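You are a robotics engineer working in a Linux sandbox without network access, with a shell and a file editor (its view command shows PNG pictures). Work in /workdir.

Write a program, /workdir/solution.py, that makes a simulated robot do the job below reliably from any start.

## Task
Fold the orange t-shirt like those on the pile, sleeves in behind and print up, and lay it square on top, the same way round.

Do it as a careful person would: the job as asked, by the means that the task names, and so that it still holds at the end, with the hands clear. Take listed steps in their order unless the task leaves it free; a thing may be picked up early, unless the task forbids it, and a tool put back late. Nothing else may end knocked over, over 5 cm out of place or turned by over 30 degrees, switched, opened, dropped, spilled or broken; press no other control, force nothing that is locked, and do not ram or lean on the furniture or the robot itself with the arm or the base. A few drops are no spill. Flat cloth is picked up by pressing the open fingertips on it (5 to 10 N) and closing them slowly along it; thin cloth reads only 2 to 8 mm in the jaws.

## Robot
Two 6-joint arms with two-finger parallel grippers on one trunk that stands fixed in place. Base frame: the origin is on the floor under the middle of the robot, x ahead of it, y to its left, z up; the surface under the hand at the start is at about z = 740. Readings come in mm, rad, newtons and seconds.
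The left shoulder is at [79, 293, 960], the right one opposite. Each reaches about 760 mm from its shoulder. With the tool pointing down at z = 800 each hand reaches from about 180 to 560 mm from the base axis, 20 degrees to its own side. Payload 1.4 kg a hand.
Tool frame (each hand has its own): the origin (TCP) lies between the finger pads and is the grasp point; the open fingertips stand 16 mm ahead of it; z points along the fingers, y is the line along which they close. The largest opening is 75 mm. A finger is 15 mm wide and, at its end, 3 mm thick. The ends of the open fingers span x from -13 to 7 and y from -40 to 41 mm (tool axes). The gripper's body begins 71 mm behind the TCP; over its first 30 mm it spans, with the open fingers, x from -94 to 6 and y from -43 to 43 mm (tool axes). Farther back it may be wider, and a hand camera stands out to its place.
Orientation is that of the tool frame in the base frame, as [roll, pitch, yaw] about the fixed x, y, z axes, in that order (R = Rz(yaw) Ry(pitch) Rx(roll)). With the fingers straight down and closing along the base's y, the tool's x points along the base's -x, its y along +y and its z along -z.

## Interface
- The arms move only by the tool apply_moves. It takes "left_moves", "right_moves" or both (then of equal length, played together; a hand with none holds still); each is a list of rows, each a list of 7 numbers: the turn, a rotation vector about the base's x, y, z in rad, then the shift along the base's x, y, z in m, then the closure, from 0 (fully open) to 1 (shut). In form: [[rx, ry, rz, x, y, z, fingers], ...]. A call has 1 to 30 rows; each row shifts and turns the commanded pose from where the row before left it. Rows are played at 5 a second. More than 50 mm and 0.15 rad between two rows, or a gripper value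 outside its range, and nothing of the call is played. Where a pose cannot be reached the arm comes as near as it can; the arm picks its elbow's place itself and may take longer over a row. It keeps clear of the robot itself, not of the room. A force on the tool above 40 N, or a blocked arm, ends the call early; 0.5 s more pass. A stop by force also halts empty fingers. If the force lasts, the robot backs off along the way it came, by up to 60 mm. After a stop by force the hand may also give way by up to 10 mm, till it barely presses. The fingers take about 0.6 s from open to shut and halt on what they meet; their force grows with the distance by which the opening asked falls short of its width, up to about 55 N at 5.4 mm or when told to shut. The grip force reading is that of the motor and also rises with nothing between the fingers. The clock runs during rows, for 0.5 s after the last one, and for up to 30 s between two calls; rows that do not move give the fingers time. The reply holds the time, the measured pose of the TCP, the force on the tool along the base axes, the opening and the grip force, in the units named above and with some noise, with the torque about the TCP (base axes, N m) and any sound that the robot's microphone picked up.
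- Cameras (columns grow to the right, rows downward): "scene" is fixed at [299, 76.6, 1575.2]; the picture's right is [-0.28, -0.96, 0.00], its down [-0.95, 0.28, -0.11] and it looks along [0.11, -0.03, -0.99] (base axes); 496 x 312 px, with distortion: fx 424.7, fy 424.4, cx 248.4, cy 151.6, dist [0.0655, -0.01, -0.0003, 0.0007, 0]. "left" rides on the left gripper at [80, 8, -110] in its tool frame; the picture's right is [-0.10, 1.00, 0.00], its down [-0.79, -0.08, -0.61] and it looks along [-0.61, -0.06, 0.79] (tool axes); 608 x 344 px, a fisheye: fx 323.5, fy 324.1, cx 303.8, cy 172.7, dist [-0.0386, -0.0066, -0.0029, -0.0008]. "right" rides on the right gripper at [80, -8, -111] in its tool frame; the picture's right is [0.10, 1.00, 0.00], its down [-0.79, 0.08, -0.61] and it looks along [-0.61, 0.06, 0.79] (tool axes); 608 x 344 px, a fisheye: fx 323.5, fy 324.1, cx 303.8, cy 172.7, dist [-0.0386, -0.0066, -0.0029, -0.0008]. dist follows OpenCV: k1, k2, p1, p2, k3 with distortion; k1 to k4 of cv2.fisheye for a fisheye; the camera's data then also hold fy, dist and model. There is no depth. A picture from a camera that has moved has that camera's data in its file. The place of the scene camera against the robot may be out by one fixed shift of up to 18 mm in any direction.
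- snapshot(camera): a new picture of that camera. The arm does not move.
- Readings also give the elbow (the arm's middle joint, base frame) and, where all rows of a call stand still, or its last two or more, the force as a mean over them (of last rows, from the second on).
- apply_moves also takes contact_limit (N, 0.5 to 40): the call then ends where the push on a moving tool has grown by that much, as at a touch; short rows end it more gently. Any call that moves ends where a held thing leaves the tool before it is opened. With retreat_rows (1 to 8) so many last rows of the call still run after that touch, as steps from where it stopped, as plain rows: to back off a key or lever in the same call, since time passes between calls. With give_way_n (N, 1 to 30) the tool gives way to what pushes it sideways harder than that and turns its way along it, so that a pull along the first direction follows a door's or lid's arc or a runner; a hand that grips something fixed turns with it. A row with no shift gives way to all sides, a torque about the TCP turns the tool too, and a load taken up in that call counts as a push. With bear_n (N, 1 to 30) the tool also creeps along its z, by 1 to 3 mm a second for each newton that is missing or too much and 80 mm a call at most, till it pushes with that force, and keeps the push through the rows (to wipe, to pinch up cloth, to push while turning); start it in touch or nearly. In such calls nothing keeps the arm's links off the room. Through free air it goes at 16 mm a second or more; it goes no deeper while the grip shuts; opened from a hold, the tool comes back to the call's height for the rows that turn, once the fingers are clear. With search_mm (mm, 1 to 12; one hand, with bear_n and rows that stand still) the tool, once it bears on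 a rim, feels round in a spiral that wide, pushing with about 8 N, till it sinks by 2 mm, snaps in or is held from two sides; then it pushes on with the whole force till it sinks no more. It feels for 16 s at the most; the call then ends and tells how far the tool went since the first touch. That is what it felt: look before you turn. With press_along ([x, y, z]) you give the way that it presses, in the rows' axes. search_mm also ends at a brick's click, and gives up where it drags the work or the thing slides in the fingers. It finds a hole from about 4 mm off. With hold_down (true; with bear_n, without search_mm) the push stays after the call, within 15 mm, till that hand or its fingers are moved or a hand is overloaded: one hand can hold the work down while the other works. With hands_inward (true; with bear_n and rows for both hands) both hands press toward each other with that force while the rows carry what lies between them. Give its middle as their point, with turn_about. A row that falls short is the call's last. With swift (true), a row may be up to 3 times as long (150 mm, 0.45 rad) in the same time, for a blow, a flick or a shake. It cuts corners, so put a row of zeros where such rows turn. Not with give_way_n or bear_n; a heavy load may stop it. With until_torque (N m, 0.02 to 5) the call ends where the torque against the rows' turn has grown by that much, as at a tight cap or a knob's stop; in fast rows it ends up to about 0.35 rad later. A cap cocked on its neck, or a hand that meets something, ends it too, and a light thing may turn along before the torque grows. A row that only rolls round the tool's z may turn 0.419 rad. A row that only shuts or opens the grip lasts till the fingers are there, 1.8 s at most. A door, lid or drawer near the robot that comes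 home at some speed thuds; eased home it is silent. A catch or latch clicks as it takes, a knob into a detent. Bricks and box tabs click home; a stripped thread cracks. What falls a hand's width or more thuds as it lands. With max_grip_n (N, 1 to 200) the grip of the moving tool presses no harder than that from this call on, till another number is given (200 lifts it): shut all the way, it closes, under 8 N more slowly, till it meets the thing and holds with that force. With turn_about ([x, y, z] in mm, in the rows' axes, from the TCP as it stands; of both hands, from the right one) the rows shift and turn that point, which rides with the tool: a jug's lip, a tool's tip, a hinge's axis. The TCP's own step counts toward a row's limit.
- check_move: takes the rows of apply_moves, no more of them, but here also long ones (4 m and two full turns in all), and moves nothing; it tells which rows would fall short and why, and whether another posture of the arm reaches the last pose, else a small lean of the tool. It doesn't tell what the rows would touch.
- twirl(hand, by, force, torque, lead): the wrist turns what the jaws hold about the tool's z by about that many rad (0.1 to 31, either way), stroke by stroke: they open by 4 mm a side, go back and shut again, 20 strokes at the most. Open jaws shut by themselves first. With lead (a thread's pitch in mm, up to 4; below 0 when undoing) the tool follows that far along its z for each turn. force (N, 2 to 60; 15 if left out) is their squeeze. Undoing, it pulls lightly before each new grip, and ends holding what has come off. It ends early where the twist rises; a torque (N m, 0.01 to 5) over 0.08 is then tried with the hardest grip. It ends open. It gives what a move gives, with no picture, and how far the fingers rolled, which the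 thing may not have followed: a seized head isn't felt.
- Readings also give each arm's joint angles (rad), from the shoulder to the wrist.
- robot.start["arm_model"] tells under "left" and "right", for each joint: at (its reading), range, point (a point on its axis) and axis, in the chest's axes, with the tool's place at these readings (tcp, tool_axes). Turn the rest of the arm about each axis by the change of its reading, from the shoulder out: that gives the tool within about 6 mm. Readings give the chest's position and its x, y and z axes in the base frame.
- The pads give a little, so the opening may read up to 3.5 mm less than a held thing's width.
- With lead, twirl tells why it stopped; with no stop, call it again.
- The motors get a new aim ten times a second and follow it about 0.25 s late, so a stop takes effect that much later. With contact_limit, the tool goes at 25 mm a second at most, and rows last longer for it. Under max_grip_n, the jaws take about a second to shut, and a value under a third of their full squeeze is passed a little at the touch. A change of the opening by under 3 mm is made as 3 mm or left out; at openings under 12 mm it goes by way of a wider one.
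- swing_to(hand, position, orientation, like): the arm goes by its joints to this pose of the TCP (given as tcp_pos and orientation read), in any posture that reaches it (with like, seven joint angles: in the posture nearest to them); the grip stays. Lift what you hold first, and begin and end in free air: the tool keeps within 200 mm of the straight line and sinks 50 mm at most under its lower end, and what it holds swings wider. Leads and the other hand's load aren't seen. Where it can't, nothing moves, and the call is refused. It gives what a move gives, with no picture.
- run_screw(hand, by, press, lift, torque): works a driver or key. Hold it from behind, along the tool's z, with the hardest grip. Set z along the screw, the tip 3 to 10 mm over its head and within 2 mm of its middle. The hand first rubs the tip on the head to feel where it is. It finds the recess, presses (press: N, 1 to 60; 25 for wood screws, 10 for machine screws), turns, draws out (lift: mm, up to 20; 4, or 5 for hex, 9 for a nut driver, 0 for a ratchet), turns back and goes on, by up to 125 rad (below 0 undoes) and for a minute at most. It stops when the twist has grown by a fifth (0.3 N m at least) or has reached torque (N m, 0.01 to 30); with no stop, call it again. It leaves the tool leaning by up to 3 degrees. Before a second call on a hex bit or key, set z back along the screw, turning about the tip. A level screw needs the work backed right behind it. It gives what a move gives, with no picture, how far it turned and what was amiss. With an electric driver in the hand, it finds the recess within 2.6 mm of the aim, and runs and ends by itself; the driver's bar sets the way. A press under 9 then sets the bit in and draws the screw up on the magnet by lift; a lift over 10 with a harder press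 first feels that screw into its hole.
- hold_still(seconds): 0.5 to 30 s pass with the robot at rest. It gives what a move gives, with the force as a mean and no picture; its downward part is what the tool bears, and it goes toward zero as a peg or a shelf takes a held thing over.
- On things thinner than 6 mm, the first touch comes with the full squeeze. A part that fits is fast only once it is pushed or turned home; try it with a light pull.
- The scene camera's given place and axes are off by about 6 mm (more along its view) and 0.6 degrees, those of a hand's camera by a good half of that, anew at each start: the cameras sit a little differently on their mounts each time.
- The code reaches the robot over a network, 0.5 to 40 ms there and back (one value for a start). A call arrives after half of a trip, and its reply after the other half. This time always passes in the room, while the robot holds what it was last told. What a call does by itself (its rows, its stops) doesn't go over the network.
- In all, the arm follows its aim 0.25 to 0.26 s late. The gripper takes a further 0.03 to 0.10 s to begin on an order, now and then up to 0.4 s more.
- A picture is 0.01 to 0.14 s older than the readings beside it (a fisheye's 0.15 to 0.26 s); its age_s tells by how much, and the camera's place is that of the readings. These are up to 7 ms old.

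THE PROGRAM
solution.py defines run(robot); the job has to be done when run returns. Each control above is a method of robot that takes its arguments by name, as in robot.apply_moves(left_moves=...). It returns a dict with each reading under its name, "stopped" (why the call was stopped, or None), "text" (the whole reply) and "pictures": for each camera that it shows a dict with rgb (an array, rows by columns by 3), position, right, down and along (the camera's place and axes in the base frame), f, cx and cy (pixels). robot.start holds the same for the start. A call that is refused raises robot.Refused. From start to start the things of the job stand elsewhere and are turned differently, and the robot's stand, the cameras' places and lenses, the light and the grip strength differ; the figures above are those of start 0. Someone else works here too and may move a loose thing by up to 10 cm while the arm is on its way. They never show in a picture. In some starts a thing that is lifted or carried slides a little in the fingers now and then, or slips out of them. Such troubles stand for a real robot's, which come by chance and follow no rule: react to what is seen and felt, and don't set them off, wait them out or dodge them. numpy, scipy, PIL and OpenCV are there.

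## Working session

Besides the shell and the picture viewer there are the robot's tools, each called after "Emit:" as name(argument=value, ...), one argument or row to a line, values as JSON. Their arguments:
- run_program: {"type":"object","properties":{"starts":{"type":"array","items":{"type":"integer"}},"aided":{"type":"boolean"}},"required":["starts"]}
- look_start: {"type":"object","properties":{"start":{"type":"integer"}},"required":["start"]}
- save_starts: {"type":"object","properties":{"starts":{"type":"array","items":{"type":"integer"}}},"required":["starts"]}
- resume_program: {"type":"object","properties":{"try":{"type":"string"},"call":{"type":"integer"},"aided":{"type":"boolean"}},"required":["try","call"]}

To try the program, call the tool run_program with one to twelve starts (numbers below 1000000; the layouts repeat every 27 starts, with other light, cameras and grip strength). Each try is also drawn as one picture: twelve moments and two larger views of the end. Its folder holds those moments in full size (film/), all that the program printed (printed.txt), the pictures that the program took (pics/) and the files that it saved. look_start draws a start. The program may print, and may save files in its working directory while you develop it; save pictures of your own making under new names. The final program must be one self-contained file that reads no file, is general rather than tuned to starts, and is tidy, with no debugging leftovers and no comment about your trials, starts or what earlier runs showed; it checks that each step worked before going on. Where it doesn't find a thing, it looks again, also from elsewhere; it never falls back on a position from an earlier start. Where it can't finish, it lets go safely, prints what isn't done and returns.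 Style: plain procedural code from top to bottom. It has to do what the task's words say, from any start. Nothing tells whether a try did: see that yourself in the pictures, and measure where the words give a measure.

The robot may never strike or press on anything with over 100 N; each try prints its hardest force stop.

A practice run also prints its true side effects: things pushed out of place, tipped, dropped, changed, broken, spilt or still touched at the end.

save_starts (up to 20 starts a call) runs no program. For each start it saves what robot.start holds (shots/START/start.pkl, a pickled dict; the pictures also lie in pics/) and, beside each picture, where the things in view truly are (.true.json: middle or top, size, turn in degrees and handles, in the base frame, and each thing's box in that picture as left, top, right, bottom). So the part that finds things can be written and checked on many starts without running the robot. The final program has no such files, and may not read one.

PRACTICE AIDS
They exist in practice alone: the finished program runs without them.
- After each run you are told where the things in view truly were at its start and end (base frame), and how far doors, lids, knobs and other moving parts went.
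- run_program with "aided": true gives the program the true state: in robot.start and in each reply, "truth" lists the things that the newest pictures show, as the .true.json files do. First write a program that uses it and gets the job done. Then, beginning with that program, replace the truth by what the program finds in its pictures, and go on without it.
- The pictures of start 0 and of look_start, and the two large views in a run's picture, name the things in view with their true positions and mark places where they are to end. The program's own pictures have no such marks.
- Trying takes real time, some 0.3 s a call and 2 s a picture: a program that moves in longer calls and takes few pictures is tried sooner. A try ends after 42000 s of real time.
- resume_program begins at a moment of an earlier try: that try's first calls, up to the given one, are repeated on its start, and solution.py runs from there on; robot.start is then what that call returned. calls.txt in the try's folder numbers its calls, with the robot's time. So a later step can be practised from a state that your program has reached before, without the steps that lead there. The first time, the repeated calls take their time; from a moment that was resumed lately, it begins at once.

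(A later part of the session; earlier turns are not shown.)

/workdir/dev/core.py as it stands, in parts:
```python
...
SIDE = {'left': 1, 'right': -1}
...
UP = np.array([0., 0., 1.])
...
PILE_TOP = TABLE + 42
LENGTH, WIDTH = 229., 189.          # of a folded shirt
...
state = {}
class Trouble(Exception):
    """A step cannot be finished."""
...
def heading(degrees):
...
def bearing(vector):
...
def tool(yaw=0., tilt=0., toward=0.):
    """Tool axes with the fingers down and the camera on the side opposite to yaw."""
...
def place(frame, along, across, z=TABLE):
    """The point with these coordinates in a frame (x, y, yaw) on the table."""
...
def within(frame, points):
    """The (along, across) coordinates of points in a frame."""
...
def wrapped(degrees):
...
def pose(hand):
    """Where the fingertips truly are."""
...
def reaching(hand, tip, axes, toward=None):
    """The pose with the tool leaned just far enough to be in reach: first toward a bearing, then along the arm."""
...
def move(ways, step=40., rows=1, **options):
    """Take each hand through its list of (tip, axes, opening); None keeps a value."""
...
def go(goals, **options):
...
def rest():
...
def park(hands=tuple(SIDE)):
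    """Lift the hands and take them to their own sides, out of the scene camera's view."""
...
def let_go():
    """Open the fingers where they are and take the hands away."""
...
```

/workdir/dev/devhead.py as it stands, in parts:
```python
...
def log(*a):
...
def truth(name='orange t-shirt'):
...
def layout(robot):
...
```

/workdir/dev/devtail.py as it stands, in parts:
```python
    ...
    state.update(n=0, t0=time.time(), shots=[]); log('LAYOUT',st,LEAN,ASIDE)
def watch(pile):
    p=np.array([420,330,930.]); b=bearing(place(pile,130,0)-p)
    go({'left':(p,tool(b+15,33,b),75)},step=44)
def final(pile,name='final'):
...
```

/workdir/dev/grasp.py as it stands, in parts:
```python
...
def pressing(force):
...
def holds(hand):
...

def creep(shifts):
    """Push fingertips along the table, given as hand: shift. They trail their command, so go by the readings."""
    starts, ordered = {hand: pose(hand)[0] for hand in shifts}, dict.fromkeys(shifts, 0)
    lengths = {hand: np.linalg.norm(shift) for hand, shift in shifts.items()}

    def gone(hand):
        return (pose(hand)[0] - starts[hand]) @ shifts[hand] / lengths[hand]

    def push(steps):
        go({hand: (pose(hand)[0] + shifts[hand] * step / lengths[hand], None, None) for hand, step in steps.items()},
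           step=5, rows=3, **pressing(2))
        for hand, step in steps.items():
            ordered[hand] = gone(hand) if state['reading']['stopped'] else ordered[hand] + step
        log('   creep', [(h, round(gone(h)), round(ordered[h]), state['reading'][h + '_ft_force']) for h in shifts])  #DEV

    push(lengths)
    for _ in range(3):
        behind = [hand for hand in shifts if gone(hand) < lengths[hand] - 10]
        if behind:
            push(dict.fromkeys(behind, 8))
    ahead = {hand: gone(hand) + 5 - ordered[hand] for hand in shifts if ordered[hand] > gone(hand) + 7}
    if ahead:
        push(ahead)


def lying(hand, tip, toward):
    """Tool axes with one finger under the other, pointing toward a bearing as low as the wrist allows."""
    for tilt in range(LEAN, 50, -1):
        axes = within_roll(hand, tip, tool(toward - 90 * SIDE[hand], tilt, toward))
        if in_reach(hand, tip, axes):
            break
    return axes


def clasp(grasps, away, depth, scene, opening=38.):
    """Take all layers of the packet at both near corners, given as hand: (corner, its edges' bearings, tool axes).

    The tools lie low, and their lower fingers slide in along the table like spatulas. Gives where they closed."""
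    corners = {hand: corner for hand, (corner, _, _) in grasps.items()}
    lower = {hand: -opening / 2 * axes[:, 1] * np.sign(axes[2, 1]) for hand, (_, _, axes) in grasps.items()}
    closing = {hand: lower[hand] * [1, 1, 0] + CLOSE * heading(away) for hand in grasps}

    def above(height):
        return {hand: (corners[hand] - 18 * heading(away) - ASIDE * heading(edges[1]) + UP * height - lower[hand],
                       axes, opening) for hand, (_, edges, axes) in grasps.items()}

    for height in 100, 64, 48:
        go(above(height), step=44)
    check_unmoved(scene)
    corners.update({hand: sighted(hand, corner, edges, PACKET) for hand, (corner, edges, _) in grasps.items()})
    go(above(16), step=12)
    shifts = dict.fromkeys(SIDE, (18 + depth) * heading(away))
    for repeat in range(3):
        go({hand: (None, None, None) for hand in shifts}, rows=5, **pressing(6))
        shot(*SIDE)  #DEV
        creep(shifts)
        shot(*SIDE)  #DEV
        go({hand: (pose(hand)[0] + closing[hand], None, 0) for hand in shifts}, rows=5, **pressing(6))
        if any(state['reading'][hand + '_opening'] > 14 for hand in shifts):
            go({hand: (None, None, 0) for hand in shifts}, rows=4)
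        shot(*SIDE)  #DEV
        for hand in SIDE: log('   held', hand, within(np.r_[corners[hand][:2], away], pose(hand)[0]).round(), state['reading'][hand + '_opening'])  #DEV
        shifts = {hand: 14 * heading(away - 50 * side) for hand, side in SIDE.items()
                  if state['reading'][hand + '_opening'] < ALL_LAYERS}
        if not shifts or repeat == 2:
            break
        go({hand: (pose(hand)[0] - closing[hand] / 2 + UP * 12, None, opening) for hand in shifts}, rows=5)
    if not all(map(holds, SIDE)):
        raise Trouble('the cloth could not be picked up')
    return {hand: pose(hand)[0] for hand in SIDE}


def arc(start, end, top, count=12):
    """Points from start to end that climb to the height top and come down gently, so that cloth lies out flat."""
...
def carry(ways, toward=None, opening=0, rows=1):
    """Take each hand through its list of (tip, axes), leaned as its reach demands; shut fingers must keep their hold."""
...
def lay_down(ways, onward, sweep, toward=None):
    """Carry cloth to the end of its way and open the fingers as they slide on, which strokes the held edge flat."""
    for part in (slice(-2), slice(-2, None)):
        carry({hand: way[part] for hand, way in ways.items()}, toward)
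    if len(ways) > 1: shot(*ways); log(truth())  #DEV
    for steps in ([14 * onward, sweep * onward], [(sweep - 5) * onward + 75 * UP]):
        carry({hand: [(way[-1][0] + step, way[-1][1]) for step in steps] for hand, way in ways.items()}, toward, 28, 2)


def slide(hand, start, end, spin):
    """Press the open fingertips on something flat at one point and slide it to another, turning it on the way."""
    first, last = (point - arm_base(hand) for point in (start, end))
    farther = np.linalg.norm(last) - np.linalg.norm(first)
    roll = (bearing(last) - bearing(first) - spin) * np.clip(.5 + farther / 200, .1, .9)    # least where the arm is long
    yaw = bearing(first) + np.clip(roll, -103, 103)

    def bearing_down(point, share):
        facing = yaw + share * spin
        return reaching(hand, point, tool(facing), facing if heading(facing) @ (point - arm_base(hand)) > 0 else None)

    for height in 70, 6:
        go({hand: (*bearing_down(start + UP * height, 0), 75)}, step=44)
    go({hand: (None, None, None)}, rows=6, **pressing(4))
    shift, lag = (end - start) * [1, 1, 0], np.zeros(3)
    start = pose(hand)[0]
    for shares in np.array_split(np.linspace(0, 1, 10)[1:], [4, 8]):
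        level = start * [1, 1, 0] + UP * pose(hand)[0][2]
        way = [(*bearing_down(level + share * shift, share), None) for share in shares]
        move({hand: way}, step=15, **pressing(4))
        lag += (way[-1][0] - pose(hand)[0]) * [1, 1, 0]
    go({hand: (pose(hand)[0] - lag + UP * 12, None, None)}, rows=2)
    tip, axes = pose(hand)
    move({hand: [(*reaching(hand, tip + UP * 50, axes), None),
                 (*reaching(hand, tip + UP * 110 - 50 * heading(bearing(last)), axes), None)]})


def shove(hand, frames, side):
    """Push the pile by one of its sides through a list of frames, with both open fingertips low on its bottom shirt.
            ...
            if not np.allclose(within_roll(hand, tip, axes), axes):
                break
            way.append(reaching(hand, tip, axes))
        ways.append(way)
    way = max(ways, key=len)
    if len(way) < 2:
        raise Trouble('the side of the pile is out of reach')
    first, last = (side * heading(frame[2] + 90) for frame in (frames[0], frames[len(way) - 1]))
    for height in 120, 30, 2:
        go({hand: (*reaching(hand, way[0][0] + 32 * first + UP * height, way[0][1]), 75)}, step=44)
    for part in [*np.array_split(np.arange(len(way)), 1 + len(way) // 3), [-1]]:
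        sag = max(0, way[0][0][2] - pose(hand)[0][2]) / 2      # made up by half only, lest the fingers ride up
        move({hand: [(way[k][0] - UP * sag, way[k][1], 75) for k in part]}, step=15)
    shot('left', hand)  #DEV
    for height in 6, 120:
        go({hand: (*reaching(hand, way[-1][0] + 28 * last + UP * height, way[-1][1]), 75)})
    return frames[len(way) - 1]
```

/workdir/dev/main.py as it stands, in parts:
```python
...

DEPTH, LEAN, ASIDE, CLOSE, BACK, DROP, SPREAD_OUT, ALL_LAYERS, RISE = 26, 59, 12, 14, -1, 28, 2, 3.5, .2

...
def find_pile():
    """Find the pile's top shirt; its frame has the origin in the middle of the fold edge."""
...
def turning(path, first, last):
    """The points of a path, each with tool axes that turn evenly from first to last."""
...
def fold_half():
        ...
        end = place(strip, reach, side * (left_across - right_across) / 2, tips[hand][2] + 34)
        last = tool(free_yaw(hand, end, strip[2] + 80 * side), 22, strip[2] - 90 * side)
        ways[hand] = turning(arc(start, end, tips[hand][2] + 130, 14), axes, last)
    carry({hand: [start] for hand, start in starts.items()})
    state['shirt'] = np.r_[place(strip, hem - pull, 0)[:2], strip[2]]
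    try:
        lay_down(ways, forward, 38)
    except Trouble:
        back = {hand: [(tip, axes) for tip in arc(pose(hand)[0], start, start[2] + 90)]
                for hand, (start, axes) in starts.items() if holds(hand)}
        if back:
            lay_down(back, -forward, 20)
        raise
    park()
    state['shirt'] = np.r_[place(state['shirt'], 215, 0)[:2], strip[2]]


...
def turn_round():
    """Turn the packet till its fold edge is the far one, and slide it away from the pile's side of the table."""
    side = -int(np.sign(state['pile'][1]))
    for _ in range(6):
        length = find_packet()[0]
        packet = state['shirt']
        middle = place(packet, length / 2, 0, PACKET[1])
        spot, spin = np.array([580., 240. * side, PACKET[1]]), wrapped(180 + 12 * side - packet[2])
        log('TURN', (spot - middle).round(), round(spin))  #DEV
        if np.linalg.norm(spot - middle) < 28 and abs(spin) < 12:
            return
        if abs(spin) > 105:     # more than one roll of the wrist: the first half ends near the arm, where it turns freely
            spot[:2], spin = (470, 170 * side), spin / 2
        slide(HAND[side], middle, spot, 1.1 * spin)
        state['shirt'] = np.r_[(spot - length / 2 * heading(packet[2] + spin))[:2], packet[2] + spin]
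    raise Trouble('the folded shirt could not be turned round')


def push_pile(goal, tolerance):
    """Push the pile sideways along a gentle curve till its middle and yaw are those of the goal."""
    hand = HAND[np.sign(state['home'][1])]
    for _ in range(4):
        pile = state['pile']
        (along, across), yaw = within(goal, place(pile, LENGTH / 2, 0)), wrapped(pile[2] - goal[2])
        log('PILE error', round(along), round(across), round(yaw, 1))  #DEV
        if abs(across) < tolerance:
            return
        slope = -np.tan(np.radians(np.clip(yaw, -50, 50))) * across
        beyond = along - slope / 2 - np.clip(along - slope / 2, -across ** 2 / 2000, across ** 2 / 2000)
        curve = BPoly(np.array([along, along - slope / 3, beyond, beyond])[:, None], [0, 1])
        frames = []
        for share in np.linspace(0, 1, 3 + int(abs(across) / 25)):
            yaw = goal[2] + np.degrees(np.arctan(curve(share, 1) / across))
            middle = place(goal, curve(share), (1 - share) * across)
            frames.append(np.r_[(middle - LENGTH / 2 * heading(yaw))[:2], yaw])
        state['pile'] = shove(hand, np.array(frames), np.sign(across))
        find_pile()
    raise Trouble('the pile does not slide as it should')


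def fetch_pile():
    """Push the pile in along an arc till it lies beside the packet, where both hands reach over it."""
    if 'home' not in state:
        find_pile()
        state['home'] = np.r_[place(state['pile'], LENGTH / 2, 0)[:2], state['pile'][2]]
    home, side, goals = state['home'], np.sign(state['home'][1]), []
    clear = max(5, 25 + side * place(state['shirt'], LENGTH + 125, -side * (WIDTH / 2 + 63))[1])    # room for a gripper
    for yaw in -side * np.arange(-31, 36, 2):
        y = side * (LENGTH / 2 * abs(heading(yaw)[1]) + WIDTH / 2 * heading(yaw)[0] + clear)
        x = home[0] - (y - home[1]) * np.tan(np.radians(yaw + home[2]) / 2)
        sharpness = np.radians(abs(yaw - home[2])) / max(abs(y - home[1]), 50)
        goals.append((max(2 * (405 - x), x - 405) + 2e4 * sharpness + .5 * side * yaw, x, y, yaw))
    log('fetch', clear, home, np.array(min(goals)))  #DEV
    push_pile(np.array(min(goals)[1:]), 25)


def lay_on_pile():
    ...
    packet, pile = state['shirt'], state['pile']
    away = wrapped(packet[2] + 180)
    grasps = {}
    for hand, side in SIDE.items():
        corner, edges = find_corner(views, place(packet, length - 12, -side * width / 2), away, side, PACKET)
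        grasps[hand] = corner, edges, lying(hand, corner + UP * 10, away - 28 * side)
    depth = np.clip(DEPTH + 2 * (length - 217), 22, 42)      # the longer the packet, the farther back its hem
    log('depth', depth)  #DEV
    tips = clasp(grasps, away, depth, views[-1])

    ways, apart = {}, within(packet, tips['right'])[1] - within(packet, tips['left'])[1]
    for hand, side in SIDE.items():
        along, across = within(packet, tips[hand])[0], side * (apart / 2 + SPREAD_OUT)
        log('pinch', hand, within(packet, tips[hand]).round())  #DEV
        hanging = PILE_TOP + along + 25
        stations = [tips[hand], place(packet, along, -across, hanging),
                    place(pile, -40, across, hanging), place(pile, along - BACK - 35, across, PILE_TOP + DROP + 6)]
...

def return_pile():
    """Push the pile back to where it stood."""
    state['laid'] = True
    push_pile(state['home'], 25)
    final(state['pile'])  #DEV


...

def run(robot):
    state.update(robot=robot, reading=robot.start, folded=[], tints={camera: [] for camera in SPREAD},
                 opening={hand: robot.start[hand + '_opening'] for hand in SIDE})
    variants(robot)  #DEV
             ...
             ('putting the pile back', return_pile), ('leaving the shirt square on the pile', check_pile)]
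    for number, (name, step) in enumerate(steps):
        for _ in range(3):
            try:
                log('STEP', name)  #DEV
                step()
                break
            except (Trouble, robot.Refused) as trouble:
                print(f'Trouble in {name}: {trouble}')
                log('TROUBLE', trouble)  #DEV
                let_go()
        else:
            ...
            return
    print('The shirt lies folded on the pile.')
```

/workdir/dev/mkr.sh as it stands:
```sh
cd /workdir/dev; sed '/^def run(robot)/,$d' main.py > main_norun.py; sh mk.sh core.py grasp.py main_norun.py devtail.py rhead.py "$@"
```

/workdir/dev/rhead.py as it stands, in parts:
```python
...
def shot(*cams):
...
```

```bash
cd /workdir/dev; mkdir -p old37; cp core.py grasp.py main.py devtail.py old37/
python3 - <<'E'
g=open('grasp.py').read()
a=g.index('def creep('); b=g.index('def lying(')
g=g[:a]+'''def creep(shifts):
    """Push fingertips along the table, given as hand: shift, in steps too short for friction to jam them."""
    starts, ordered = {hand: pose(hand)[0] for hand in shifts}, dict.fromkeys(shifts, 0)
    for _ in range(11):
        goals = {}
        for hand, shift in shifts.items():
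            length = np.linalg.norm(shift)
            gone = (pose(hand)[0] - starts[hand]) @ shift / length
            lag = 0 if state['reading']['stopped'] else ordered[hand] - gone
            if lag > 11 or gone < length - 5:
                step = 4 - lag if lag > 11 else min(14, length - gone)
                ordered[hand] = gone + lag + step
                goals[hand] = pose(hand)[0] + step * shift / length, None, None
            log('   creep', hand, round(gone), round(lag), state['reading'][hand + '_ft_force'])  #DEV
        if goals:
            go(goals, step=5, rows=3, **pressing(2))


'''.replace('''        if goals:
            go(goals, step=5, rows=3, **pressing(2))''','''        if not goals:
            return
        go(goals, step=5, rows=3, **pressing(2))''')+g[b:]
g=g.replace('''slide in along the table like spatulas. Gives where they closed."""''','''slide in along the table like spatulas.
    Gives the corners as they were last seen, and where the fingertips closed."""''')
g=g.replace('''    return {hand: pose(hand)[0] for hand in SIDE}
''','''    return corners, {hand: pose(hand)[0] for hand in SIDE}
''')
g=g.replace('''        go({hand: (None, None, None) for hand in shifts}, rows=5, **pressing(6))
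        shot''','''        go({hand: (None, None, None) for hand in shifts}, rows=5, **pressing(TOUCH))
        shot''')
g=g.replace('''def slide(hand''','''def put_back(starts, onward):
    """After a slip, lay what the hands still hold back to where they took it, given as hand: (tip, axes)."""
    ways = {hand: [(point, axes) for point in arc(pose(hand)[0], tip, tip[2] + 90)]
            for hand, (tip, axes) in starts.items() if holds(hand)}
    if ways:
        lay_down(ways, onward, 20)


def slide(hand''')
a=g.index('    for height in 120, 30, 2:'); b=g.index("    shot('left', hand)")
g=g[:a]+'''    for height in 120, 30, 5:
        go({hand: (*reaching(hand, way[0][0] + 32 * first + UP * height, way[0][1]), 75)}, step=44)
    goal, level = way[0][0][2], pose(hand)[0][2]
    for part in [[0], *np.array_split(np.arange(1, len(way)), 1 + len(way) // 4), [-1]]:
        move({hand: [(np.r_[way[k][0][:2], level], way[k][1], 75) for k in part]}, step=15)
        tip = pose(hand)[0]
        if (tip - way[part[-1]][0]) @ first > 12:       # held back by the table: go higher
            level = goal = max(goal, tip[2] + 5)
        else:                                           # rise by half only, lest the fingers ride up the pile
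            level = min(goal, (goal + tip[2]) / 2)
'''+g[b:]
g=g.replace("    if len(ways) > 1: shot(*ways); log(truth())  #DEV","    if len(ways) > 1: shot(*ways); log(truth()); log('TOP',truth('folded orange t-shirt'))  #DEV")
open('grasp.py','w').write(g)

m=open('main.py').read()
m=m.replace('''        back = {hand: [(tip, axes) for tip in arc(pose(hand)[0], start, start[2] + 90)]
                for hand, (start, axes) in starts.items() if holds(hand)}
        if back:
            lay_down(back, -forward, 20)
        raise''','''        put_back(starts, -forward)
        raise''')
m=m.replace("np.array([580., 240. * side","np.array([592., 236. * side")
a=m.index("        slope = -np.tan"); b=m.index("    raise Trouble('the pile does not slide")
m=m[:a]+'''        arc_end = along + across * np.tan(np.radians(yaw) / 2)
        start, end = np.array([along, across]), np.array([arc_end - np.clip(arc_end, -1, 1) * 0, 0])
        end[0] = arc_end - np.clip(arc_end, -across ** 2 / 2000, across ** 2 / 2000)
        third = np.sign(across) * np.linalg.norm(end - start) / 3
        curve = BPoly(np.array([[start], [start - third * heading(yaw + 90)[:2]], [end + [0, third]], [end]]), [0, 1])
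        frames = []
        for share in np.linspace(0, 1, 3 + int(abs(third) / 8)):
            yaw = goal[2] + wrapped(bearing(third * curve(share, 1)) + 90)
            frames.append(np.r_[(place(goal, *curve(share)) - LENGTH / 2 * heading(yaw))[:2], yaw])
        try:
            state['pile'] = shove(hand, np.array(frames), np.sign(across))
        except Trouble as trouble:
            print('While pushing the pile:', trouble)
            log('TROUBLE', trouble)  #DEV
            let_go()
        find_pile()
'''.replace('''        start, end = np.array([along, across]), np.array([arc_end - np.clip(arc_end, -1, 1) * 0, 0])
        end[0] = arc_end - np.clip(arc_end, -across ** 2 / 2000, across ** 2 / 2000)
''','''        leeway = across ** 2 / 2000
        start, end = np.array([along, across]), np.array([arc_end - np.clip(arc_end, -leeway, leeway), 0])
''')+m[b:]
m=m.replace("clear = max(5, 25 +","clear = max(-5, 25 +")
a=m.index("    tips = clasp("); b=m.index("def return_pile")
m=m[:a]+'''    corners, tips = clasp(grasps, away, depth, views[-1])

    apart, taken = (width + WIDTH) / 2 - 46, within(packet, list(tips.values()))[:, 0].mean()
    offset = np.clip(sum(tips[hand] - corners[hand] for hand in SIDE) @ heading(away + 90) / 2, -6, 6)
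    starts, ways, hanging = {}, {}, PILE_TOP + HELD + 44
    for hand, side in SIDE.items():
        log('pinch', hand, within(packet, tips[hand]).round(), round(apart), round(offset))  #DEV
        starts[hand], across = (tips[hand] + UP * 14, pose(hand)[1]), offset + side * apart / 2
        stations = [tips[hand], place(packet, taken, -across, hanging), place(pile, -42, across, hanging)]
        tools = [pose(hand)[1]] + [tool(yaw - 90 * side, 26, yaw - 90 * side) for yaw in (away, pile[2])]
        ways[hand] = [step for k in range(2)
                      for step in turning(np.linspace(*stations[k:k + 2], 13)[1:], *tools[k:k + 2])]
        ways[hand] += [(place(pile, HELD - short, across, PILE_TOP + height), tools[-1]) for short, height in
                       ((HELD + 42, HELD + 16), (HELD / 2 + 38, HELD / 2 + 25), (35, 34), (24, DROP), (12, DROP), (0, DROP))]
    try:
        for part in slice(4), slice(4, 12), slice(12, 24):
            carry({hand: way[part] for hand, way in ways.items()})
    except Trouble:
        put_back(starts, -heading(away))
        raise
    rest()
    shot('left', 'right', 'scene'); log(truth()); log('TOP', truth('folded orange t-shirt'))  #DEV
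    lay_down({hand: way[24:] for hand, way in ways.items()}, heading(pile[2]) + RISE * UP, 45)
    state['laid'] = True
    park()
    final(pile, 'laid')  #DEV


'''+m[b:]
m=m.replace('''    state['laid'] = True
    push_pile(state['home'], 25)''','''    push_pile(state['home'], 25)''')
m=m.replace("DEPTH, LEAN, ASIDE, CLOSE, BACK, DROP, SPREAD_OUT, ALL_LAYERS, RISE = 26, 59, 12, 14, -1, 28, 2, 3.5, .2","DEPTH, LEAN, ASIDE, CLOSE, HELD, DROP, ALL_LAYERS, RISE, TOUCH = 26, 60, 12, 14, 174, 28, 3.5, .3, 4")
a=m.index("def run(robot)")
m=m[:a]+'''def attempt(name, step):
    """Try a step up to three times; tell whether it worked."""
    for _ in range(3):
        try:
            log('STEP', name)  #DEV
            step()
            return True
        except (Trouble, state['robot'].Refused) as trouble:
            print(f'Trouble in {name}: {trouble}')
            log('TROUBLE', trouble)  #DEV
            let_go()
    return False


'''+m[a:]
a=m.index("    for number, (name, step) in")
m=m[:a]+'''    for number, (name, step) in enumerate(steps):
        if not attempt(name, step):
            undone = [name for name, _ in steps[number:]]
            if step is not return_pile and 'putting the pile back' in undone:
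                if 'home' not in state or attempt('putting the pile back', return_pile):
                    undone.remove('putting the pile back')
            print('Not done:', ', '.join(undone))
            return
    print('The shirt lies folded on the pile.')
'''
open('main.py','w').write(m)
d=open('devtail.py').read()
a=d.index('    global'); b=d.index('def watch')
d=d[:a]+'''    global TOUCH, DROP
    st=layout(robot); TOUCH,DROP={0:(6,28),4:(6,34),9:(3,28),1:(3,34),7:(3,28),13:(3,34),3:(6,28),6:(3,34),11:(3,28),8:(6,34),10:(6,28),12:(6,34)}[st]
    state.update(n=0, t0=time.time(), shots=[]); log('LAYOUT',st,TOUCH,DROP)
'''+d[b:]
open('devtail.py','w').write(d)
E
sed -i 's/(35, 34), (24, DROP)/(35, DROP + 6), (24, DROP)/' main.py
sh mk.sh core.py grasp.py main.py devtail.py rhead.py; time python3 dry.py 0 4 6 8 11 12 13 2>&1 | tail -20; grep -E "=====|\?\?|TROUBLE|fetch|PILE" /workdir/tmp/dry/log.txt | cut -c1-200 | grep -v "left \[1[89]"| head -120; sed -n '/===== 6/,/===== 8/p' /workdir/tmp/dry/log.txt | grep -E "shove|lay_on|lay_down|clasp" | cut -c1-170
```

```text
The shirt lies folded on the pile.
The shirt lies folded on the pile.
The shirt lies folded on the pile.
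The shirt lies folded on the pile.
The shirt lies folded on the pile.
The shirt lies folded on the pile.
The shirt lies folded on the pile.
===== 0
fetch -5 [ 450.2 -441.2   -0.5] [  12.9  408.8 -115.9   15. ]
PILE error -44 -325 -15.5
PILE error 0 0 0.0
PILE error -44 325 15.5
PILE error 0 0 0.0
===== 4
fetch -5 [ 329.8 -305.7  -25. ] [  19.7  412.1 -129.   -25. ]
PILE error 0 -195 0.0
PILE error 0 -58 0.0
PILE error 0 0 0.0
PILE error 0 195 -0.0
PILE error 0 0 0.0
===== 6
fetch -5 [ 399.2 -478.5   31.4] [  92.9  398.  -135.   -31. ]
PILE error 178 -294 62.4
PILE error 3 -43 9.0
PILE error 0 0 0.0
PILE error 178 294 -62.4
PILE error 8 65 -13.0
PILE error 0 0 0.0
===== 8
fetch -5 [ 343.3 -430.3   18.9] [ 135.1  374.7 -135.   -31. ]
PILE error 125 -269 49.9
PILE error 3 -43 7.8
PILE error 0 0 0.0
PILE error 125 269 -49.9
PILE error 0 0 0.0
===== 11
fetch -5 [ 455.1 -360.3  -14.3] [  69.5  414.5 -138.1   35. ]
PILE error -94 -205 -49.3
PILE error 0 0 0.0
PILE error -94 205 49.3
PILE error 0 0 0.0
===== 12
fetch -5 [ 501.8 -378.6   -6.4] [  78.   440.4 -138.1   35. ]
PILE error -88 -232 -41.4
PILE error 0 0 0.0
PILE error -88 232 41.4
PILE error 0 0 0.0
===== 13
   ?? limit left [ 192. -100.  745.] q6 90 span 365
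   ?? limit left [ 194. -103.  745.] q6 90 span 369
   ?? limit left [ 196. -107.  745.] q6 90 span 374
   ?? limit left [ 199. -110.  745.] q6 90 span 378
fetch -5 [ 377.9 -515.4    8.6] [  33.1  407.  -118.8  -17. ]
PILE error 88 -388 25.6
PILE error 0 -22 1.5
PILE error 79 368 -24.1
PILE error 0 0 0.0
 c32 lay_down t=27/1 |r [572  42 795] e=[0 0 0] re=0 tilt=36 op=3
 c33 lay_down t=27/1 |r [566  85 769] e=[0 0 0] re=0 tilt=40 op=3
 c34 lay_down t=29/1 |r [560 130 769] e=[0 0 0] re=0 tilt=46 op=28
 c35 lay_down t=30/1 |r [561 125 844] e=[0 0 0] re=0 tilt=47 op=28
 c48 lay_down t=44/2 |l [569  67 800] e=[0 0 0] re=0 tilt=24 op=3
 c49 lay_down t=45/2 |l [575  24 774] e=[0 0 0] re=0 tilt=30 op=3
 c50 lay_down t=46/2 |l [581 -21 774] e=[0 0 0] re=0 tilt=37 op=28
 c51 lay_down t=47/2 |l [580 -16 849] e=[0 0 0] re=0 tilt=39 op=28
 c70 lay_down t=69/2 |l [519 124 808] e=[0 0 0] re=0 tilt=22 op=3 |r [540 -27 808] e=[0 0 0] re=0 tilt=25 op=3
 c71 lay_down t=70/2 |l [566 131 779] e=[0 0 0] re=0 tilt=22 op=3 |r [587 -20 779] e=[0 0 0] re=0 tilt=31 op=3
 c72 lay_down t=71/3 |l [604 136 779] e=[0 0 0] re=0 tilt=25 op=28 |r [625 -15 779] e=[0 0 0] re=0 tilt=39 op=28
 c73 lay_down t=72/3 |l [599 135 854] e=[0 0 0] re=0 tilt=26 op=28 |r [620 -16 854] e=[0 0 0] re=0 tilt=40 op=28
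 c106 shove t=123/3 |r [ 447 -606  868] e=[0 0 0] re=0 tilt=12 op=75
 c107 shove t=124/3 |r [ 447 -606  778] e=[0 0 0] re=0 tilt=7 op=75
 c108 shove t=124/3 |r [ 447 -606  753] e=[0 0 0] re=0 tilt=6 op=75
 c109 shove t=126/3 |r [ 431 -578  753] e=[0 0 0] re=0 tilt=3 op=75
 c110 shove t=128/3 |r [ 366 -502  748] e=[0 0 0] re=0 tilt=6 op=75
 c111 shove t=130/3 |r [ 329 -408  748] e=[0 0 0] re=0 tilt=6 op=75
 c112 shove t=131/3 |r [ 317 -334  748] e=[0 0 0] re=0 tilt=6 op=75
 c113 shove t=133/3 |r [ 317 -259  748] e=[0 0 0] re=0 tilt=6 op=75
 c114 shove t=134/3 |r [ 317 -259  748] e=[0 0 0] re=0 tilt=6 op=75
 c115 shove t=134/3 |r [ 307 -284  754] e=[0 0 0] re=0 tilt=6 op=75
 c116 shove t=136/3 |r [ 307 -284  868] e=[0 0 0] re=0 tilt=6 op=75
 c117 shove t=141/3 |r [ 315 -292  872] e=[0 0 0] re=0 tilt=40 op=75
 c118 shove t=142/3 |r [ 315 -292  782] e=[0 0 0] re=0 tilt=40 op=75
 c119 shove t=143/3 |r [ 315 -292  757] e=[0 0 0] re=0 tilt=40 op=75
 c120 shove t=144/3 |r [ 327 -263  757] e=[0 0 0] re=0 tilt=40 op=75
 c121 shove t=145/3 |r [ 331 -231  752] e=[0 0 0] re=0 tilt=40 op=75
 c122 shove t=146/3 |r [ 333 -215  752] e=[0 0 0] re=0 tilt=40 op=75
 c123 shove t=147/3 |r [ 333 -215  752] e=[0 0 0] re=0 tilt=40 op=75
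 c124 shove t=148/3 |r [ 319 -239  758] e=[0 0 0] re=0 tilt=40 op=75
 c125 shove t=149/3 |r [ 319 -239  872] e=[0 0 0] re=0 tilt=40 op=75
 c131 clasp t=162/3 |l [466 289 856] e=[0 0 0] re=0 tilt=60 op=38 |r [499 136 856] e=[0 0 0] re=0 tilt=60 op=38
 c132 clasp t=162/3 |l [466 289 820] e=[0 0 0] re=0 tilt=60 op=38 |r [499 136 820] e=[0 0 0] re=0 tilt=60 op=38
 c133 clasp t=163/3 |l [466 289 804] e=[0 0 0] re=0 tilt=60 op=38 |r [499 136 804] e=[0 0 0] re=0 tilt=60 op=38
 c137 clasp t=164/4 |l [466 289 772] e=[0 0 0] re=0 tilt=60 op=38 |r [499 136 772] e=[0 0 0] re=0 tilt=60 op=38
 c138 clasp t=166/4 |l [466 289 745] e=[  0   0 -27] re=0 tilt=60 op=38 |r [499 136 745] e=[  0   0 -27] re=0 tilt=60 op=38
 c143 clasp t=172/4 |l [525 306 745] e=[0 0 0] re=0 tilt=60 op=3 |r [560 145 745] e=[0 0 0] re=0 tilt=60 op=3
 c144 clasp t=173/4 |l [523 303 757] e=[0 0 0] re=0 tilt=60 op=38 |r [557 146 757] e=[0 0 0] re=0 tilt=60 op=38
 c145 clasp t=175/4 |l [523 303 745] e=[  0   0 -12] re=0 tilt=60 op=38 |r [557 146 745] e=[  0   0 -12] re=0 tilt=60 op=38
 c147 clasp t=177/4 |l [539 300 745] e=[0 0 0] re=0 tilt=60 op=3 |r [570 156 745] e=[0 0 0] re=0 tilt=60 op=3
 c148 clasp t=179/4 |l [536 298 757] e=[0 0 0] re=0 tilt=60 op=38 |r [566 157 757] e=[0 0 0] re=0 tilt=60 op=38
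 c149 clasp t=180/4 |l [536 298 745] e=[  0   0 -12] re=0 tilt=60 op=38 |r [566 157 745] e=[  0   0 -12] re=0 tilt=60 op=38
 c151 clasp t=183/4 |l [552 294 745] e=[0 0 0] re=0 tilt=60 op=3 |r [579 166 745] e=[0 0 0] re=0 tilt=60 op=3
 c152 lay_on_pile t=184/4 |l [552 296 830] e=[0 0 0] re=0 tilt=43 op=3 |r [580 164 830] e=[0 0 0] re=0 tilt=48 op=3
 c153 lay_on_pile t=186/4 |l [ 551  300 1000] e=[0 0 0] re=0 tilt=31 op=3 |r [ 581  160 1000] e=[0 0 0] re=0 tilt=65 op=3
 c154 lay_on_pile t=190/5 |l [ 301    7 1000] e=[0 0 0] re=0 tilt=26 op=3 |r [ 227 -116 1000] e=[0 0 0] re=0 tilt=26 op=3
 c156 lay_down t=192/5 |l [465 -92 816] e=[0 0 0] re=0 tilt=30 op=3 |r [ 392 -215  816] e=[0 0 0] re=0 tilt=26 op=3
 c157 lay_down t=193/5 |l [ 486 -104  816] e=[0 0 0] re=0 tilt=34 op=3 |r [ 412 -227  816] e=[0 0 0] re=0 tilt=26 op=3
 c158 lay_down t=195/5 |l [ 524 -128  830] e=[0 0 0] re=0 tilt=40 op=28 |r [ 451 -250  830] e=[0 0 0] re=0 tilt=26 op=28
 c159 lay_down t=196/5 |l [ 520 -125  903] e=[0 0 0] re=0 tilt=44 op=28 |r [ 446 -248  903] e=[0 0 0] re=0 tilt=26 op=28
 c161 shove t=204/5 |r [445  -8 868] e=[0 0 0] re=0 tilt=9 op=75
 c162 shove t=205/5 |r [445  -8 778] e=[0 0 0] re=0 tilt=4 op=75
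 c163 shove t=205/5 |r [445  -8 753] e=[0 0 0] re=0 tilt=3 op=75
 c164 shove t=206/5 |r [429 -35 753] e=[0 0 0] re=0 tilt=5 op=75
 c165 shove t=209/5 |r [ 365 -112  748] e=[0 0 0] re=0 tilt=6 op=75
 c166 shove t=210/5 |r [ 335 -181  748] e=[0 0 0] re=0 tilt=6 op=75
 c167 shove t=212/5 |r [ 319 -255  748] e=[0 0 0] re=0 tilt=6 op=75
 c168 shove t=214/5 |r [ 316 -331  748] e=[0 0 0] re=0 tilt=6 op=75
 c169 shove t=214/5 |r [ 316 -331  748] e=[0 0 0] re=0 tilt=6 op=75
 c170 shove t=215/5 |r [ 307 -304  754] e=[0 0 0] re=0 tilt=6 op=75
 c171 shove t=216/5 |r [ 307 -304  868] e=[0 0 0] re=0 tilt=6 op=75
 c172 shove t=222/5 |r [ 312 -298  872] e=[0 0 0] re=0 tilt=40 op=75
 c173 shove t=223/5 |r [ 312 -298  782] e=[0 0 0] re=0 tilt=40 op=75
 c174 shove t=224/5 |r [ 312 -298  757] e=[0 0 0] re=0 tilt=40 op=75
 c175 shove t=225/5 |r [ 322 -328  757] e=[0 0 0] re=0 tilt=40 op=75
 c176 shove t=226/5 |r [ 325 -365  752] e=[0 0 0] re=0 tilt=40 op=75
 c177 shove t=227/5 |r [ 330 -402  752] e=[0 0 0] re=0 tilt=40 op=75
 c178 shove t=228/5 |r [ 330 -402  752] e=[0 0 0] re=0 tilt=40 op=75
 c179 shove t=229/5 |r [ 316 -378  758] e=[0 0 0] re=0 tilt=40 op=75
 c180 shove t=230/5 |r [ 316 -378  872] e=[0 0 0] re=0 tilt=40 op=75
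real	0m45.428s
user	0m44.750s
sys	0m0.504s
```

```bash
cd /workdir/dev; sed -i 's/place(packet, taken, -across, hanging)/place(packet, taken + 50, -across, hanging)/' main.py; sh mk.sh core.py grasp.py main.py devtail.py rhead.py; python3 dry.py 6 | tail -2; grep -E "lay_on" /workdir/tmp/dry/log.txt | cut -c1-170
```

```text
The shirt lies folded on the pile.
 c152 lay_on_pile t=184/5 |l [535 293 830] e=[0 0 0] re=0 tilt=43 op=3 |r [563 161 830] e=[0 0 0] re=0 tilt=44 op=3
 c153 lay_on_pile t=186/5 |l [ 502  290 1000] e=[0 0 0] re=0 tilt=28 op=3 |r [ 532  150 1000] e=[0 0 0] re=0 tilt=56 op=3
 c154 lay_on_pile t=190/6 |l [ 301    7 1000] e=[0 0 0] re=0 tilt=26 op=3 |r [ 227 -116 1000] e=[0 0 0] re=0 tilt=26 op=3
```

Emit:
run_program(
  starts=[270,271,273,274,276,277,278,279,280,281,282,283],
  aided=true,
)

```text
start 270: the program ran to its end; ended at 279 s after 219 calls; force stops 0; side effects: none; picture: runs/038_start270/film.png
truly, at the start (base frame, mm): orange t-shirt middle [529.0, -1.0, 742.0], its own corners (two of the hem, then the upper outer ends) [[313.0, -188.0, 742.0], [284.0, 144.0, 742.0], [621.0, 260.0, 743.0], [666.0, -243.0, 743.0]], the middle of its top edge [731.0, 17.0, 742.0], 100% lying open; folded orange t-shirt middle [452.0, -438.0, 771.0], turned -90.0 degrees; folded orange t-shirt middle [462.0, -435.0, 750.0], turned -93.0 degrees
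truly, at the end (base frame, mm): orange t-shirt middle [452.0, -437.0, 792.0], its own corners (two of the hem, then the upper outer ends) [[548.0, -333.0, 787.0], [542.0, -500.0, 788.0], [481.0, -413.0, 787.0], [473.0, -442.0, 791.0]], the middle of its top edge [563.0, -438.0, 783.0], 31% lying open; folded orange t-shirt middle [456.0, -439.0, 771.0], turned -92.0 degrees; folded orange t-shirt middle [467.0, -435.0, 750.0], turned -92.0 degrees
While folding a side: a move was stopped (stopped in row 11 (right hand): the held thing left the tool; the commanded pose is now the measured one)
The shirt lies folded on the pile.

start 271: the program ran to its end; ended at 280 s after 233 calls; force stops 0; side effects: none; picture: runs/038_start271/film.png
truly, at the start (base frame, mm): orange t-shirt middle [456.0, -15.0, 742.0], its own corners (two of the hem, then the upper outer ends) [[227.0, -185.0, 742.0], [222.0, 148.0, 742.0], [567.0, 239.0, 743.0], [574.0, -266.0, 743.0]], the middle of its top edge [659.0, -12.0, 742.0], 100% lying open; folded orange t-shirt middle [452.0, -388.0, 771.0], turned -83.0 degrees; folded orange t-shirt middle [464.0, -379.0, 750.0], turned -86.0 degrees
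truly, at the end (base frame, mm): orange t-shirt middle [442.0, -392.0, 794.0], its own corners (two of the hem, then the upper outer ends) [[538.0, -304.0, 790.0], [549.0, -463.0, 788.0], [471.0, -354.0, 787.0], [453.0, -424.0, 791.0]], the middle of its top edge [542.0, -371.0, 789.0], 27% lying open; folded orange t-shirt middle [450.0, -391.0, 771.0], turned -85.0 degrees; folded orange t-shirt middle [460.0, -387.0, 750.0], turned -86.0 degrees
The shirt lies folded on the pile.

start 273: the program ran to its end; ended at 279 s after 224 calls; force stops 0; side effects: none; picture: runs/038_start273/film.png
truly, at the start (base frame, mm): orange t-shirt middle [475.0, -42.0, 742.0], its own corners (two of the hem, then the upper outer ends) [[223.0, -175.0, 742.0], [268.0, 155.0, 742.0], [623.0, 193.0, 743.0], [554.0, -307.0, 743.0]], the middle of its top edge [676.0, -69.0, 742.0], 100% lying open; folded orange t-shirt middle [448.0, -455.0, 771.0], turned -102.0 degrees; folded orange t-shirt middle [458.0, -456.0, 750.0], turned -105.0 degrees
truly, at the end (base frame, mm): orange t-shirt middle [423.0, -462.0, 793.0], its own corners (two of the hem, then the upper outer ends) [[532.0, -406.0, 788.0], [495.0, -562.0, 788.0], [458.0, -422.0, 787.0], [436.0, -504.0, 790.0]], the middle of its top edge [530.0, -459.0, 787.0], 28% lying open; folded orange t-shirt middle [447.0, -454.0, 771.0], turned -105.0 degrees; folded orange t-shirt middle [447.0, -458.0, 750.0], turned -105.0 degrees
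The shirt lies folded on the pile.

start 274: the program ran to its end; ended at 300 s after 248 calls; force stops 0; side effects: none; picture: runs/038_start274/film.png
truly, at the start (base frame, mm): orange t-shirt middle [440.0, 63.0, 742.0], its own corners (two of the hem, then the upper outer ends) [[203.0, -96.0, 742.0], [214.0, 237.0, 742.0], [563.0, 312.0, 743.0], [547.0, -193.0, 743.0]], the middle of its top edge [643.0, 57.0, 742.0], 100% lying open; folded orange t-shirt middle [333.0, -307.0, 771.0], turned -114.0 degrees; folded orange t-shirt middle [342.0, -303.0, 750.0], turned -117.0 degrees
truly, at the end (base frame, mm): orange t-shirt middle [332.0, -298.0, 790.0], its own corners (two of the hem, then the upper outer ends) [[488.0, -265.0, 766.0], [372.0, -422.0, 789.0], [368.0, -280.0, 787.0], [332.0, -334.0, 791.0]], the middle of its top edge [418.0, -362.0, 790.0], 29% lying open; folded orange t-shirt middle [342.0, -317.0, 771.0], turned -119.0 degrees; folded orange t-shirt middle [341.0, -311.0, 750.0], turned -119.0 degrees
The shirt lies folded on the pile.

start 276: the program ran to its end; ended at 332 s after 268 calls; force stops 0; side effects: none; picture: runs/038_start276/film.png
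truly, at the start (base frame, mm): orange t-shirt middle [473.0, 43.0, 742.0], its own corners (two of the hem, then the upper outer ends) [[268.0, -156.0, 742.0], [220.0, 174.0, 742.0], [550.0, 309.0, 743.0], [624.0, -190.0, 743.0]], the middle of its top edge [674.0, 73.0, 742.0], 100% lying open; folded orange t-shirt middle [395.0, -462.0, 771.0], turned -58.0 degrees; folded orange t-shirt middle [401.0, -457.0, 750.0], turned -61.0 degrees
truly, at the end (base frame, mm): orange t-shirt middle [395.0, -463.0, 795.0], its own corners (two of the hem, then the upper outer ends) [[446.0, -357.0, 788.0], [504.0, -451.0, 796.0], [402.0, -431.0, 787.0], [406.0, -475.0, 799.0]], the middle of its top edge [490.0, -413.0, 790.0], 28% lying open; folded orange t-shirt middle [416.0, -462.0, 771.0], turned -61.0 degrees; folded orange t-shirt middle [417.0, -454.0, 750.0], turned -64.0 degrees
The shirt lies folded on the pile.

start 277: the program ran to its end; ended at 280 s after 228 calls; force stops 0; side effects: none; picture: runs/038_start277/film.png
truly, at the start (base frame, mm): orange t-shirt middle [524.0, 19.0, 742.0], its own corners (two of the hem, then the upper outer ends) [[275.0, -120.0, 742.0], [313.0, 211.0, 742.0], [667.0, 257.0, 743.0], [610.0, -244.0, 743.0]], the middle of its top edge [726.0, -4.0, 742.0], 100% lying open; folded orange t-shirt middle [420.0, -399.0, 771.0], turned -101.0 degrees; folded orange t-shirt middle [430.0, -401.0, 750.0], turned -103.0 degrees
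truly, at the end (base frame, mm): orange t-shirt middle [401.0, -396.0, 794.0], its own corners (two of the hem, then the upper outer ends) [[503.0, -389.0, 788.0], [464.0, -484.0, 788.0], [444.0, -373.0, 787.0], [411.0, -438.0, 791.0]], the middle of its top edge [508.0, -424.0, 784.0], 28% lying open; folded orange t-shirt middle [423.0, -400.0, 771.0], turned -104.0 degrees; folded orange t-shirt middle [420.0, -404.0, 750.0], turned -104.0 degrees
The shirt lies folded on the pile.

start 278: the program ran to its end; ended at 323 s after 261 calls; force stops 1, the hardest at 40 N; side effects: none; picture: runs/038_start278/film.png
truly, at the start (base frame, mm): orange t-shirt middle [449.0, 44.0, 742.0], its own corners (two of the hem, then the upper outer ends) [[194.0, -84.0, 742.0], [246.0, 245.0, 742.0], [602.0, 276.0, 743.0], [523.0, -223.0, 743.0]], the middle of its top edge [649.0, 13.0, 742.0], 100% lying open; folded orange t-shirt middle [354.0, -437.0, 771.0], turned -69.0 degrees
truly, at the end (base frame, mm): orange t-shirt middle [365.0, -444.0, 794.0], its own corners (two of the hem, then the upper outer ends) [[454.0, -358.0, 794.0], [471.0, -508.0, 777.0], [374.0, -397.0, 786.0], [370.0, -466.0, 790.0]], the middle of its top edge [470.0, -422.0, 785.0], 29% lying open; folded orange t-shirt middle [355.0, -436.0, 771.0], turned -72.0 degrees; folded orange t-shirt middle [364.0, -432.0, 750.0], turned -73.0 degrees
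The shirt lies folded on the pile.

start 279: the program ran to its end; ended at 280 s after 236 calls; force stops 0; side effects: none; picture: runs/038_start279/film.png
truly, at the start (base frame, mm): orange t-shirt middle [486.0, 3.0, 742.0], its own corners (two of the hem, then the upper outer ends) [[311.0, -223.0, 742.0], [217.0, 97.0, 742.0], [524.0, 277.0, 743.0], [668.0, -207.0, 743.0]], the middle of its top edge [680.0, 60.0, 742.0], 100% lying open; folded orange t-shirt middle [433.0, -415.0, 771.0], turned -73.0 degrees; folded orange t-shirt middle [442.0, -404.0, 750.0], turned -76.0 degrees
truly, at the end (base frame, mm): orange t-shirt middle [427.0, -412.0, 797.0], its own corners (two of the hem, then the upper outer ends) [[514.0, -319.0, 786.0], [519.0, -453.0, 786.0], [435.0, -383.0, 787.0], [444.0, -441.0, 790.0]], the middle of its top edge [526.0, -395.0, 795.0], 26% lying open; folded orange t-shirt middle [433.0, -424.0, 771.0], turned -72.0 degrees; folded orange t-shirt middle [442.0, -413.0, 750.0], turned -76.0 degrees
The shirt lies folded on the pile.

start 280: the program ran to its end; ended at 271 s after 216 calls; force stops 0; side effects: none; picture: runs/038_start280/film.png
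truly, at the start (base frame, mm): orange t-shirt middle [513.0, 11.0, 742.0], its own corners (two of the hem, then the upper outer ends) [[337.0, -214.0, 742.0], [244.0, 106.0, 742.0], [553.0, 285.0, 743.0], [693.0, -200.0, 743.0]], the middle of its top edge [708.0, 67.0, 742.0], 100% lying open; folded orange t-shirt middle [450.0, -448.0, 771.0], turned -98.0 degrees; folded orange t-shirt middle [460.0, -452.0, 750.0], turned -101.0 degrees
truly, at the end (base frame, mm): orange t-shirt middle [446.0, -446.0, 794.0], its own corners (two of the hem, then the upper outer ends) [[553.0, -394.0, 788.0], [518.0, -526.0, 788.0], [483.0, -423.0, 787.0], [460.0, -471.0, 791.0]], the middle of its top edge [554.0, -465.0, 787.0], 29% lying open; folded orange t-shirt middle [452.0, -449.0, 771.0], turned -100.0 degrees; folded orange t-shirt middle [458.0, -456.0, 750.0], turned -100.0 degrees
The shirt lies folded on the pile.

start 281: the program ran to its end; ended at 326 s after 264 calls; force stops 0; side effects: none; picture: runs/038_start281/film.png
truly, at the start (base frame, mm): orange t-shirt middle [453.0, 130.0, 742.0], its own corners (two of the hem, then the upper outer ends) [[197.0, 4.0, 742.0], [252.0, 333.0, 742.0], [608.0, 360.0, 743.0], [524.0, -138.0, 743.0]], the middle of its top edge [653.0, 96.0, 742.0], 100% lying open; folded orange t-shirt middle [461.0, -357.0, 771.0], turned -104.0 degrees; folded orange t-shirt middle [470.0, -357.0, 750.0], turned -107.0 degrees
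truly, at the end (base frame, mm): orange t-shirt middle [408.0, -376.0, 796.0], its own corners (two of the hem, then the upper outer ends) [[544.0, -329.0, 796.0], [521.0, -434.0, 799.0], [429.0, -327.0, 793.0], [436.0, -388.0, 792.0]], the middle of its top edge [450.0, -450.0, 814.0], 28% lying open; folded orange t-shirt middle [444.0, -351.0, 771.0], turned -105.0 degrees; folded orange t-shirt middle [489.0, -322.0, 750.0], turned -95.0 degrees
Trouble in putting the pile back: the pile was not found
Trouble in leaving the shirt square on the pile: its print does not show the right way round
Trouble in leaving the shirt square on the pile: its print does not show the right way round
Trouble in leaving the shirt square on the pile: its print does not show the right way round
Not done: leaving the shirt square on the pile

start 282: the program ran to its end; ended at 280 s after 216 calls; force stops 0; side effects: none; picture: runs/038_start282/film.png
truly, at the start (base frame, mm): orange t-shirt middle [496.0, 42.0, 742.0], its own corners (two of the hem, then the upper outer ends) [[236.0, -74.0, 742.0], [303.0, 252.0, 742.0], [659.0, 266.0, 743.0], [557.0, -228.0, 743.0]], the middle of its top edge [695.0, 1.0, 742.0], 100% lying open
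truly, at the end (base frame, mm): orange t-shirt middle [474.0, -386.0, 792.0], its own corners (two of the hem, then the upper outer ends) [[582.0, -335.0, 797.0], [548.0, -478.0, 787.0], [517.0, -351.0, 787.0], [493.0, -423.0, 791.0]], the middle of its top edge [587.0, -385.0, 789.0], 29% lying open; folded orange t-shirt middle [504.0, -375.0, 771.0], turned -100.0 degrees; folded orange t-shirt middle [497.0, -382.0, 750.0], turned -98.0 degrees
The shirt lies folded on the pile.

start 283: the program ran to its end; ended at 333 s after 273 calls; force stops 0; side effects: none; picture: runs/038_start283/film.png
truly, at the start (base frame, mm): orange t-shirt middle [438.0, -129.0, 742.0], its own corners (two of the hem, then the upper outer ends) [[251.0, -344.0, 742.0], [175.0, -19.0, 742.0], [492.0, 143.0, 743.0], [607.0, -348.0, 743.0]], the middle of its top edge [635.0, -82.0, 742.0], 100% lying open; folded orange t-shirt middle [382.0, -509.0, 771.0], turned -82.0 degrees; folded orange t-shirt middle [394.0, -499.0, 750.0], turned -85.0 degrees
truly, at the end (base frame, mm): orange t-shirt middle [355.0, -531.0, 796.0], its own corners (two of the hem, then the upper outer ends) [[471.0, -425.0, 789.0], [482.0, -584.0, 789.0], [372.0, -473.0, 788.0], [374.0, -560.0, 796.0]], the middle of its top edge [409.0, -579.0, 820.0], 30% lying open; folded orange t-shirt middle [383.0, -514.0, 771.0], turned -85.0 degrees; folded orange t-shirt middle [394.0, -508.0, 750.0], turned -85.0 degrees
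Trouble in putting the pile back: the pile was not found
Trouble in leaving the shirt square on the pile: its print does not show the right way round
Trouble in leaving the shirt square on the pile: its print does not show the right way round
Trouble in leaving the shirt square on the pile: its print does not show the right way round
Not done: leaving the shirt square on the pile
```

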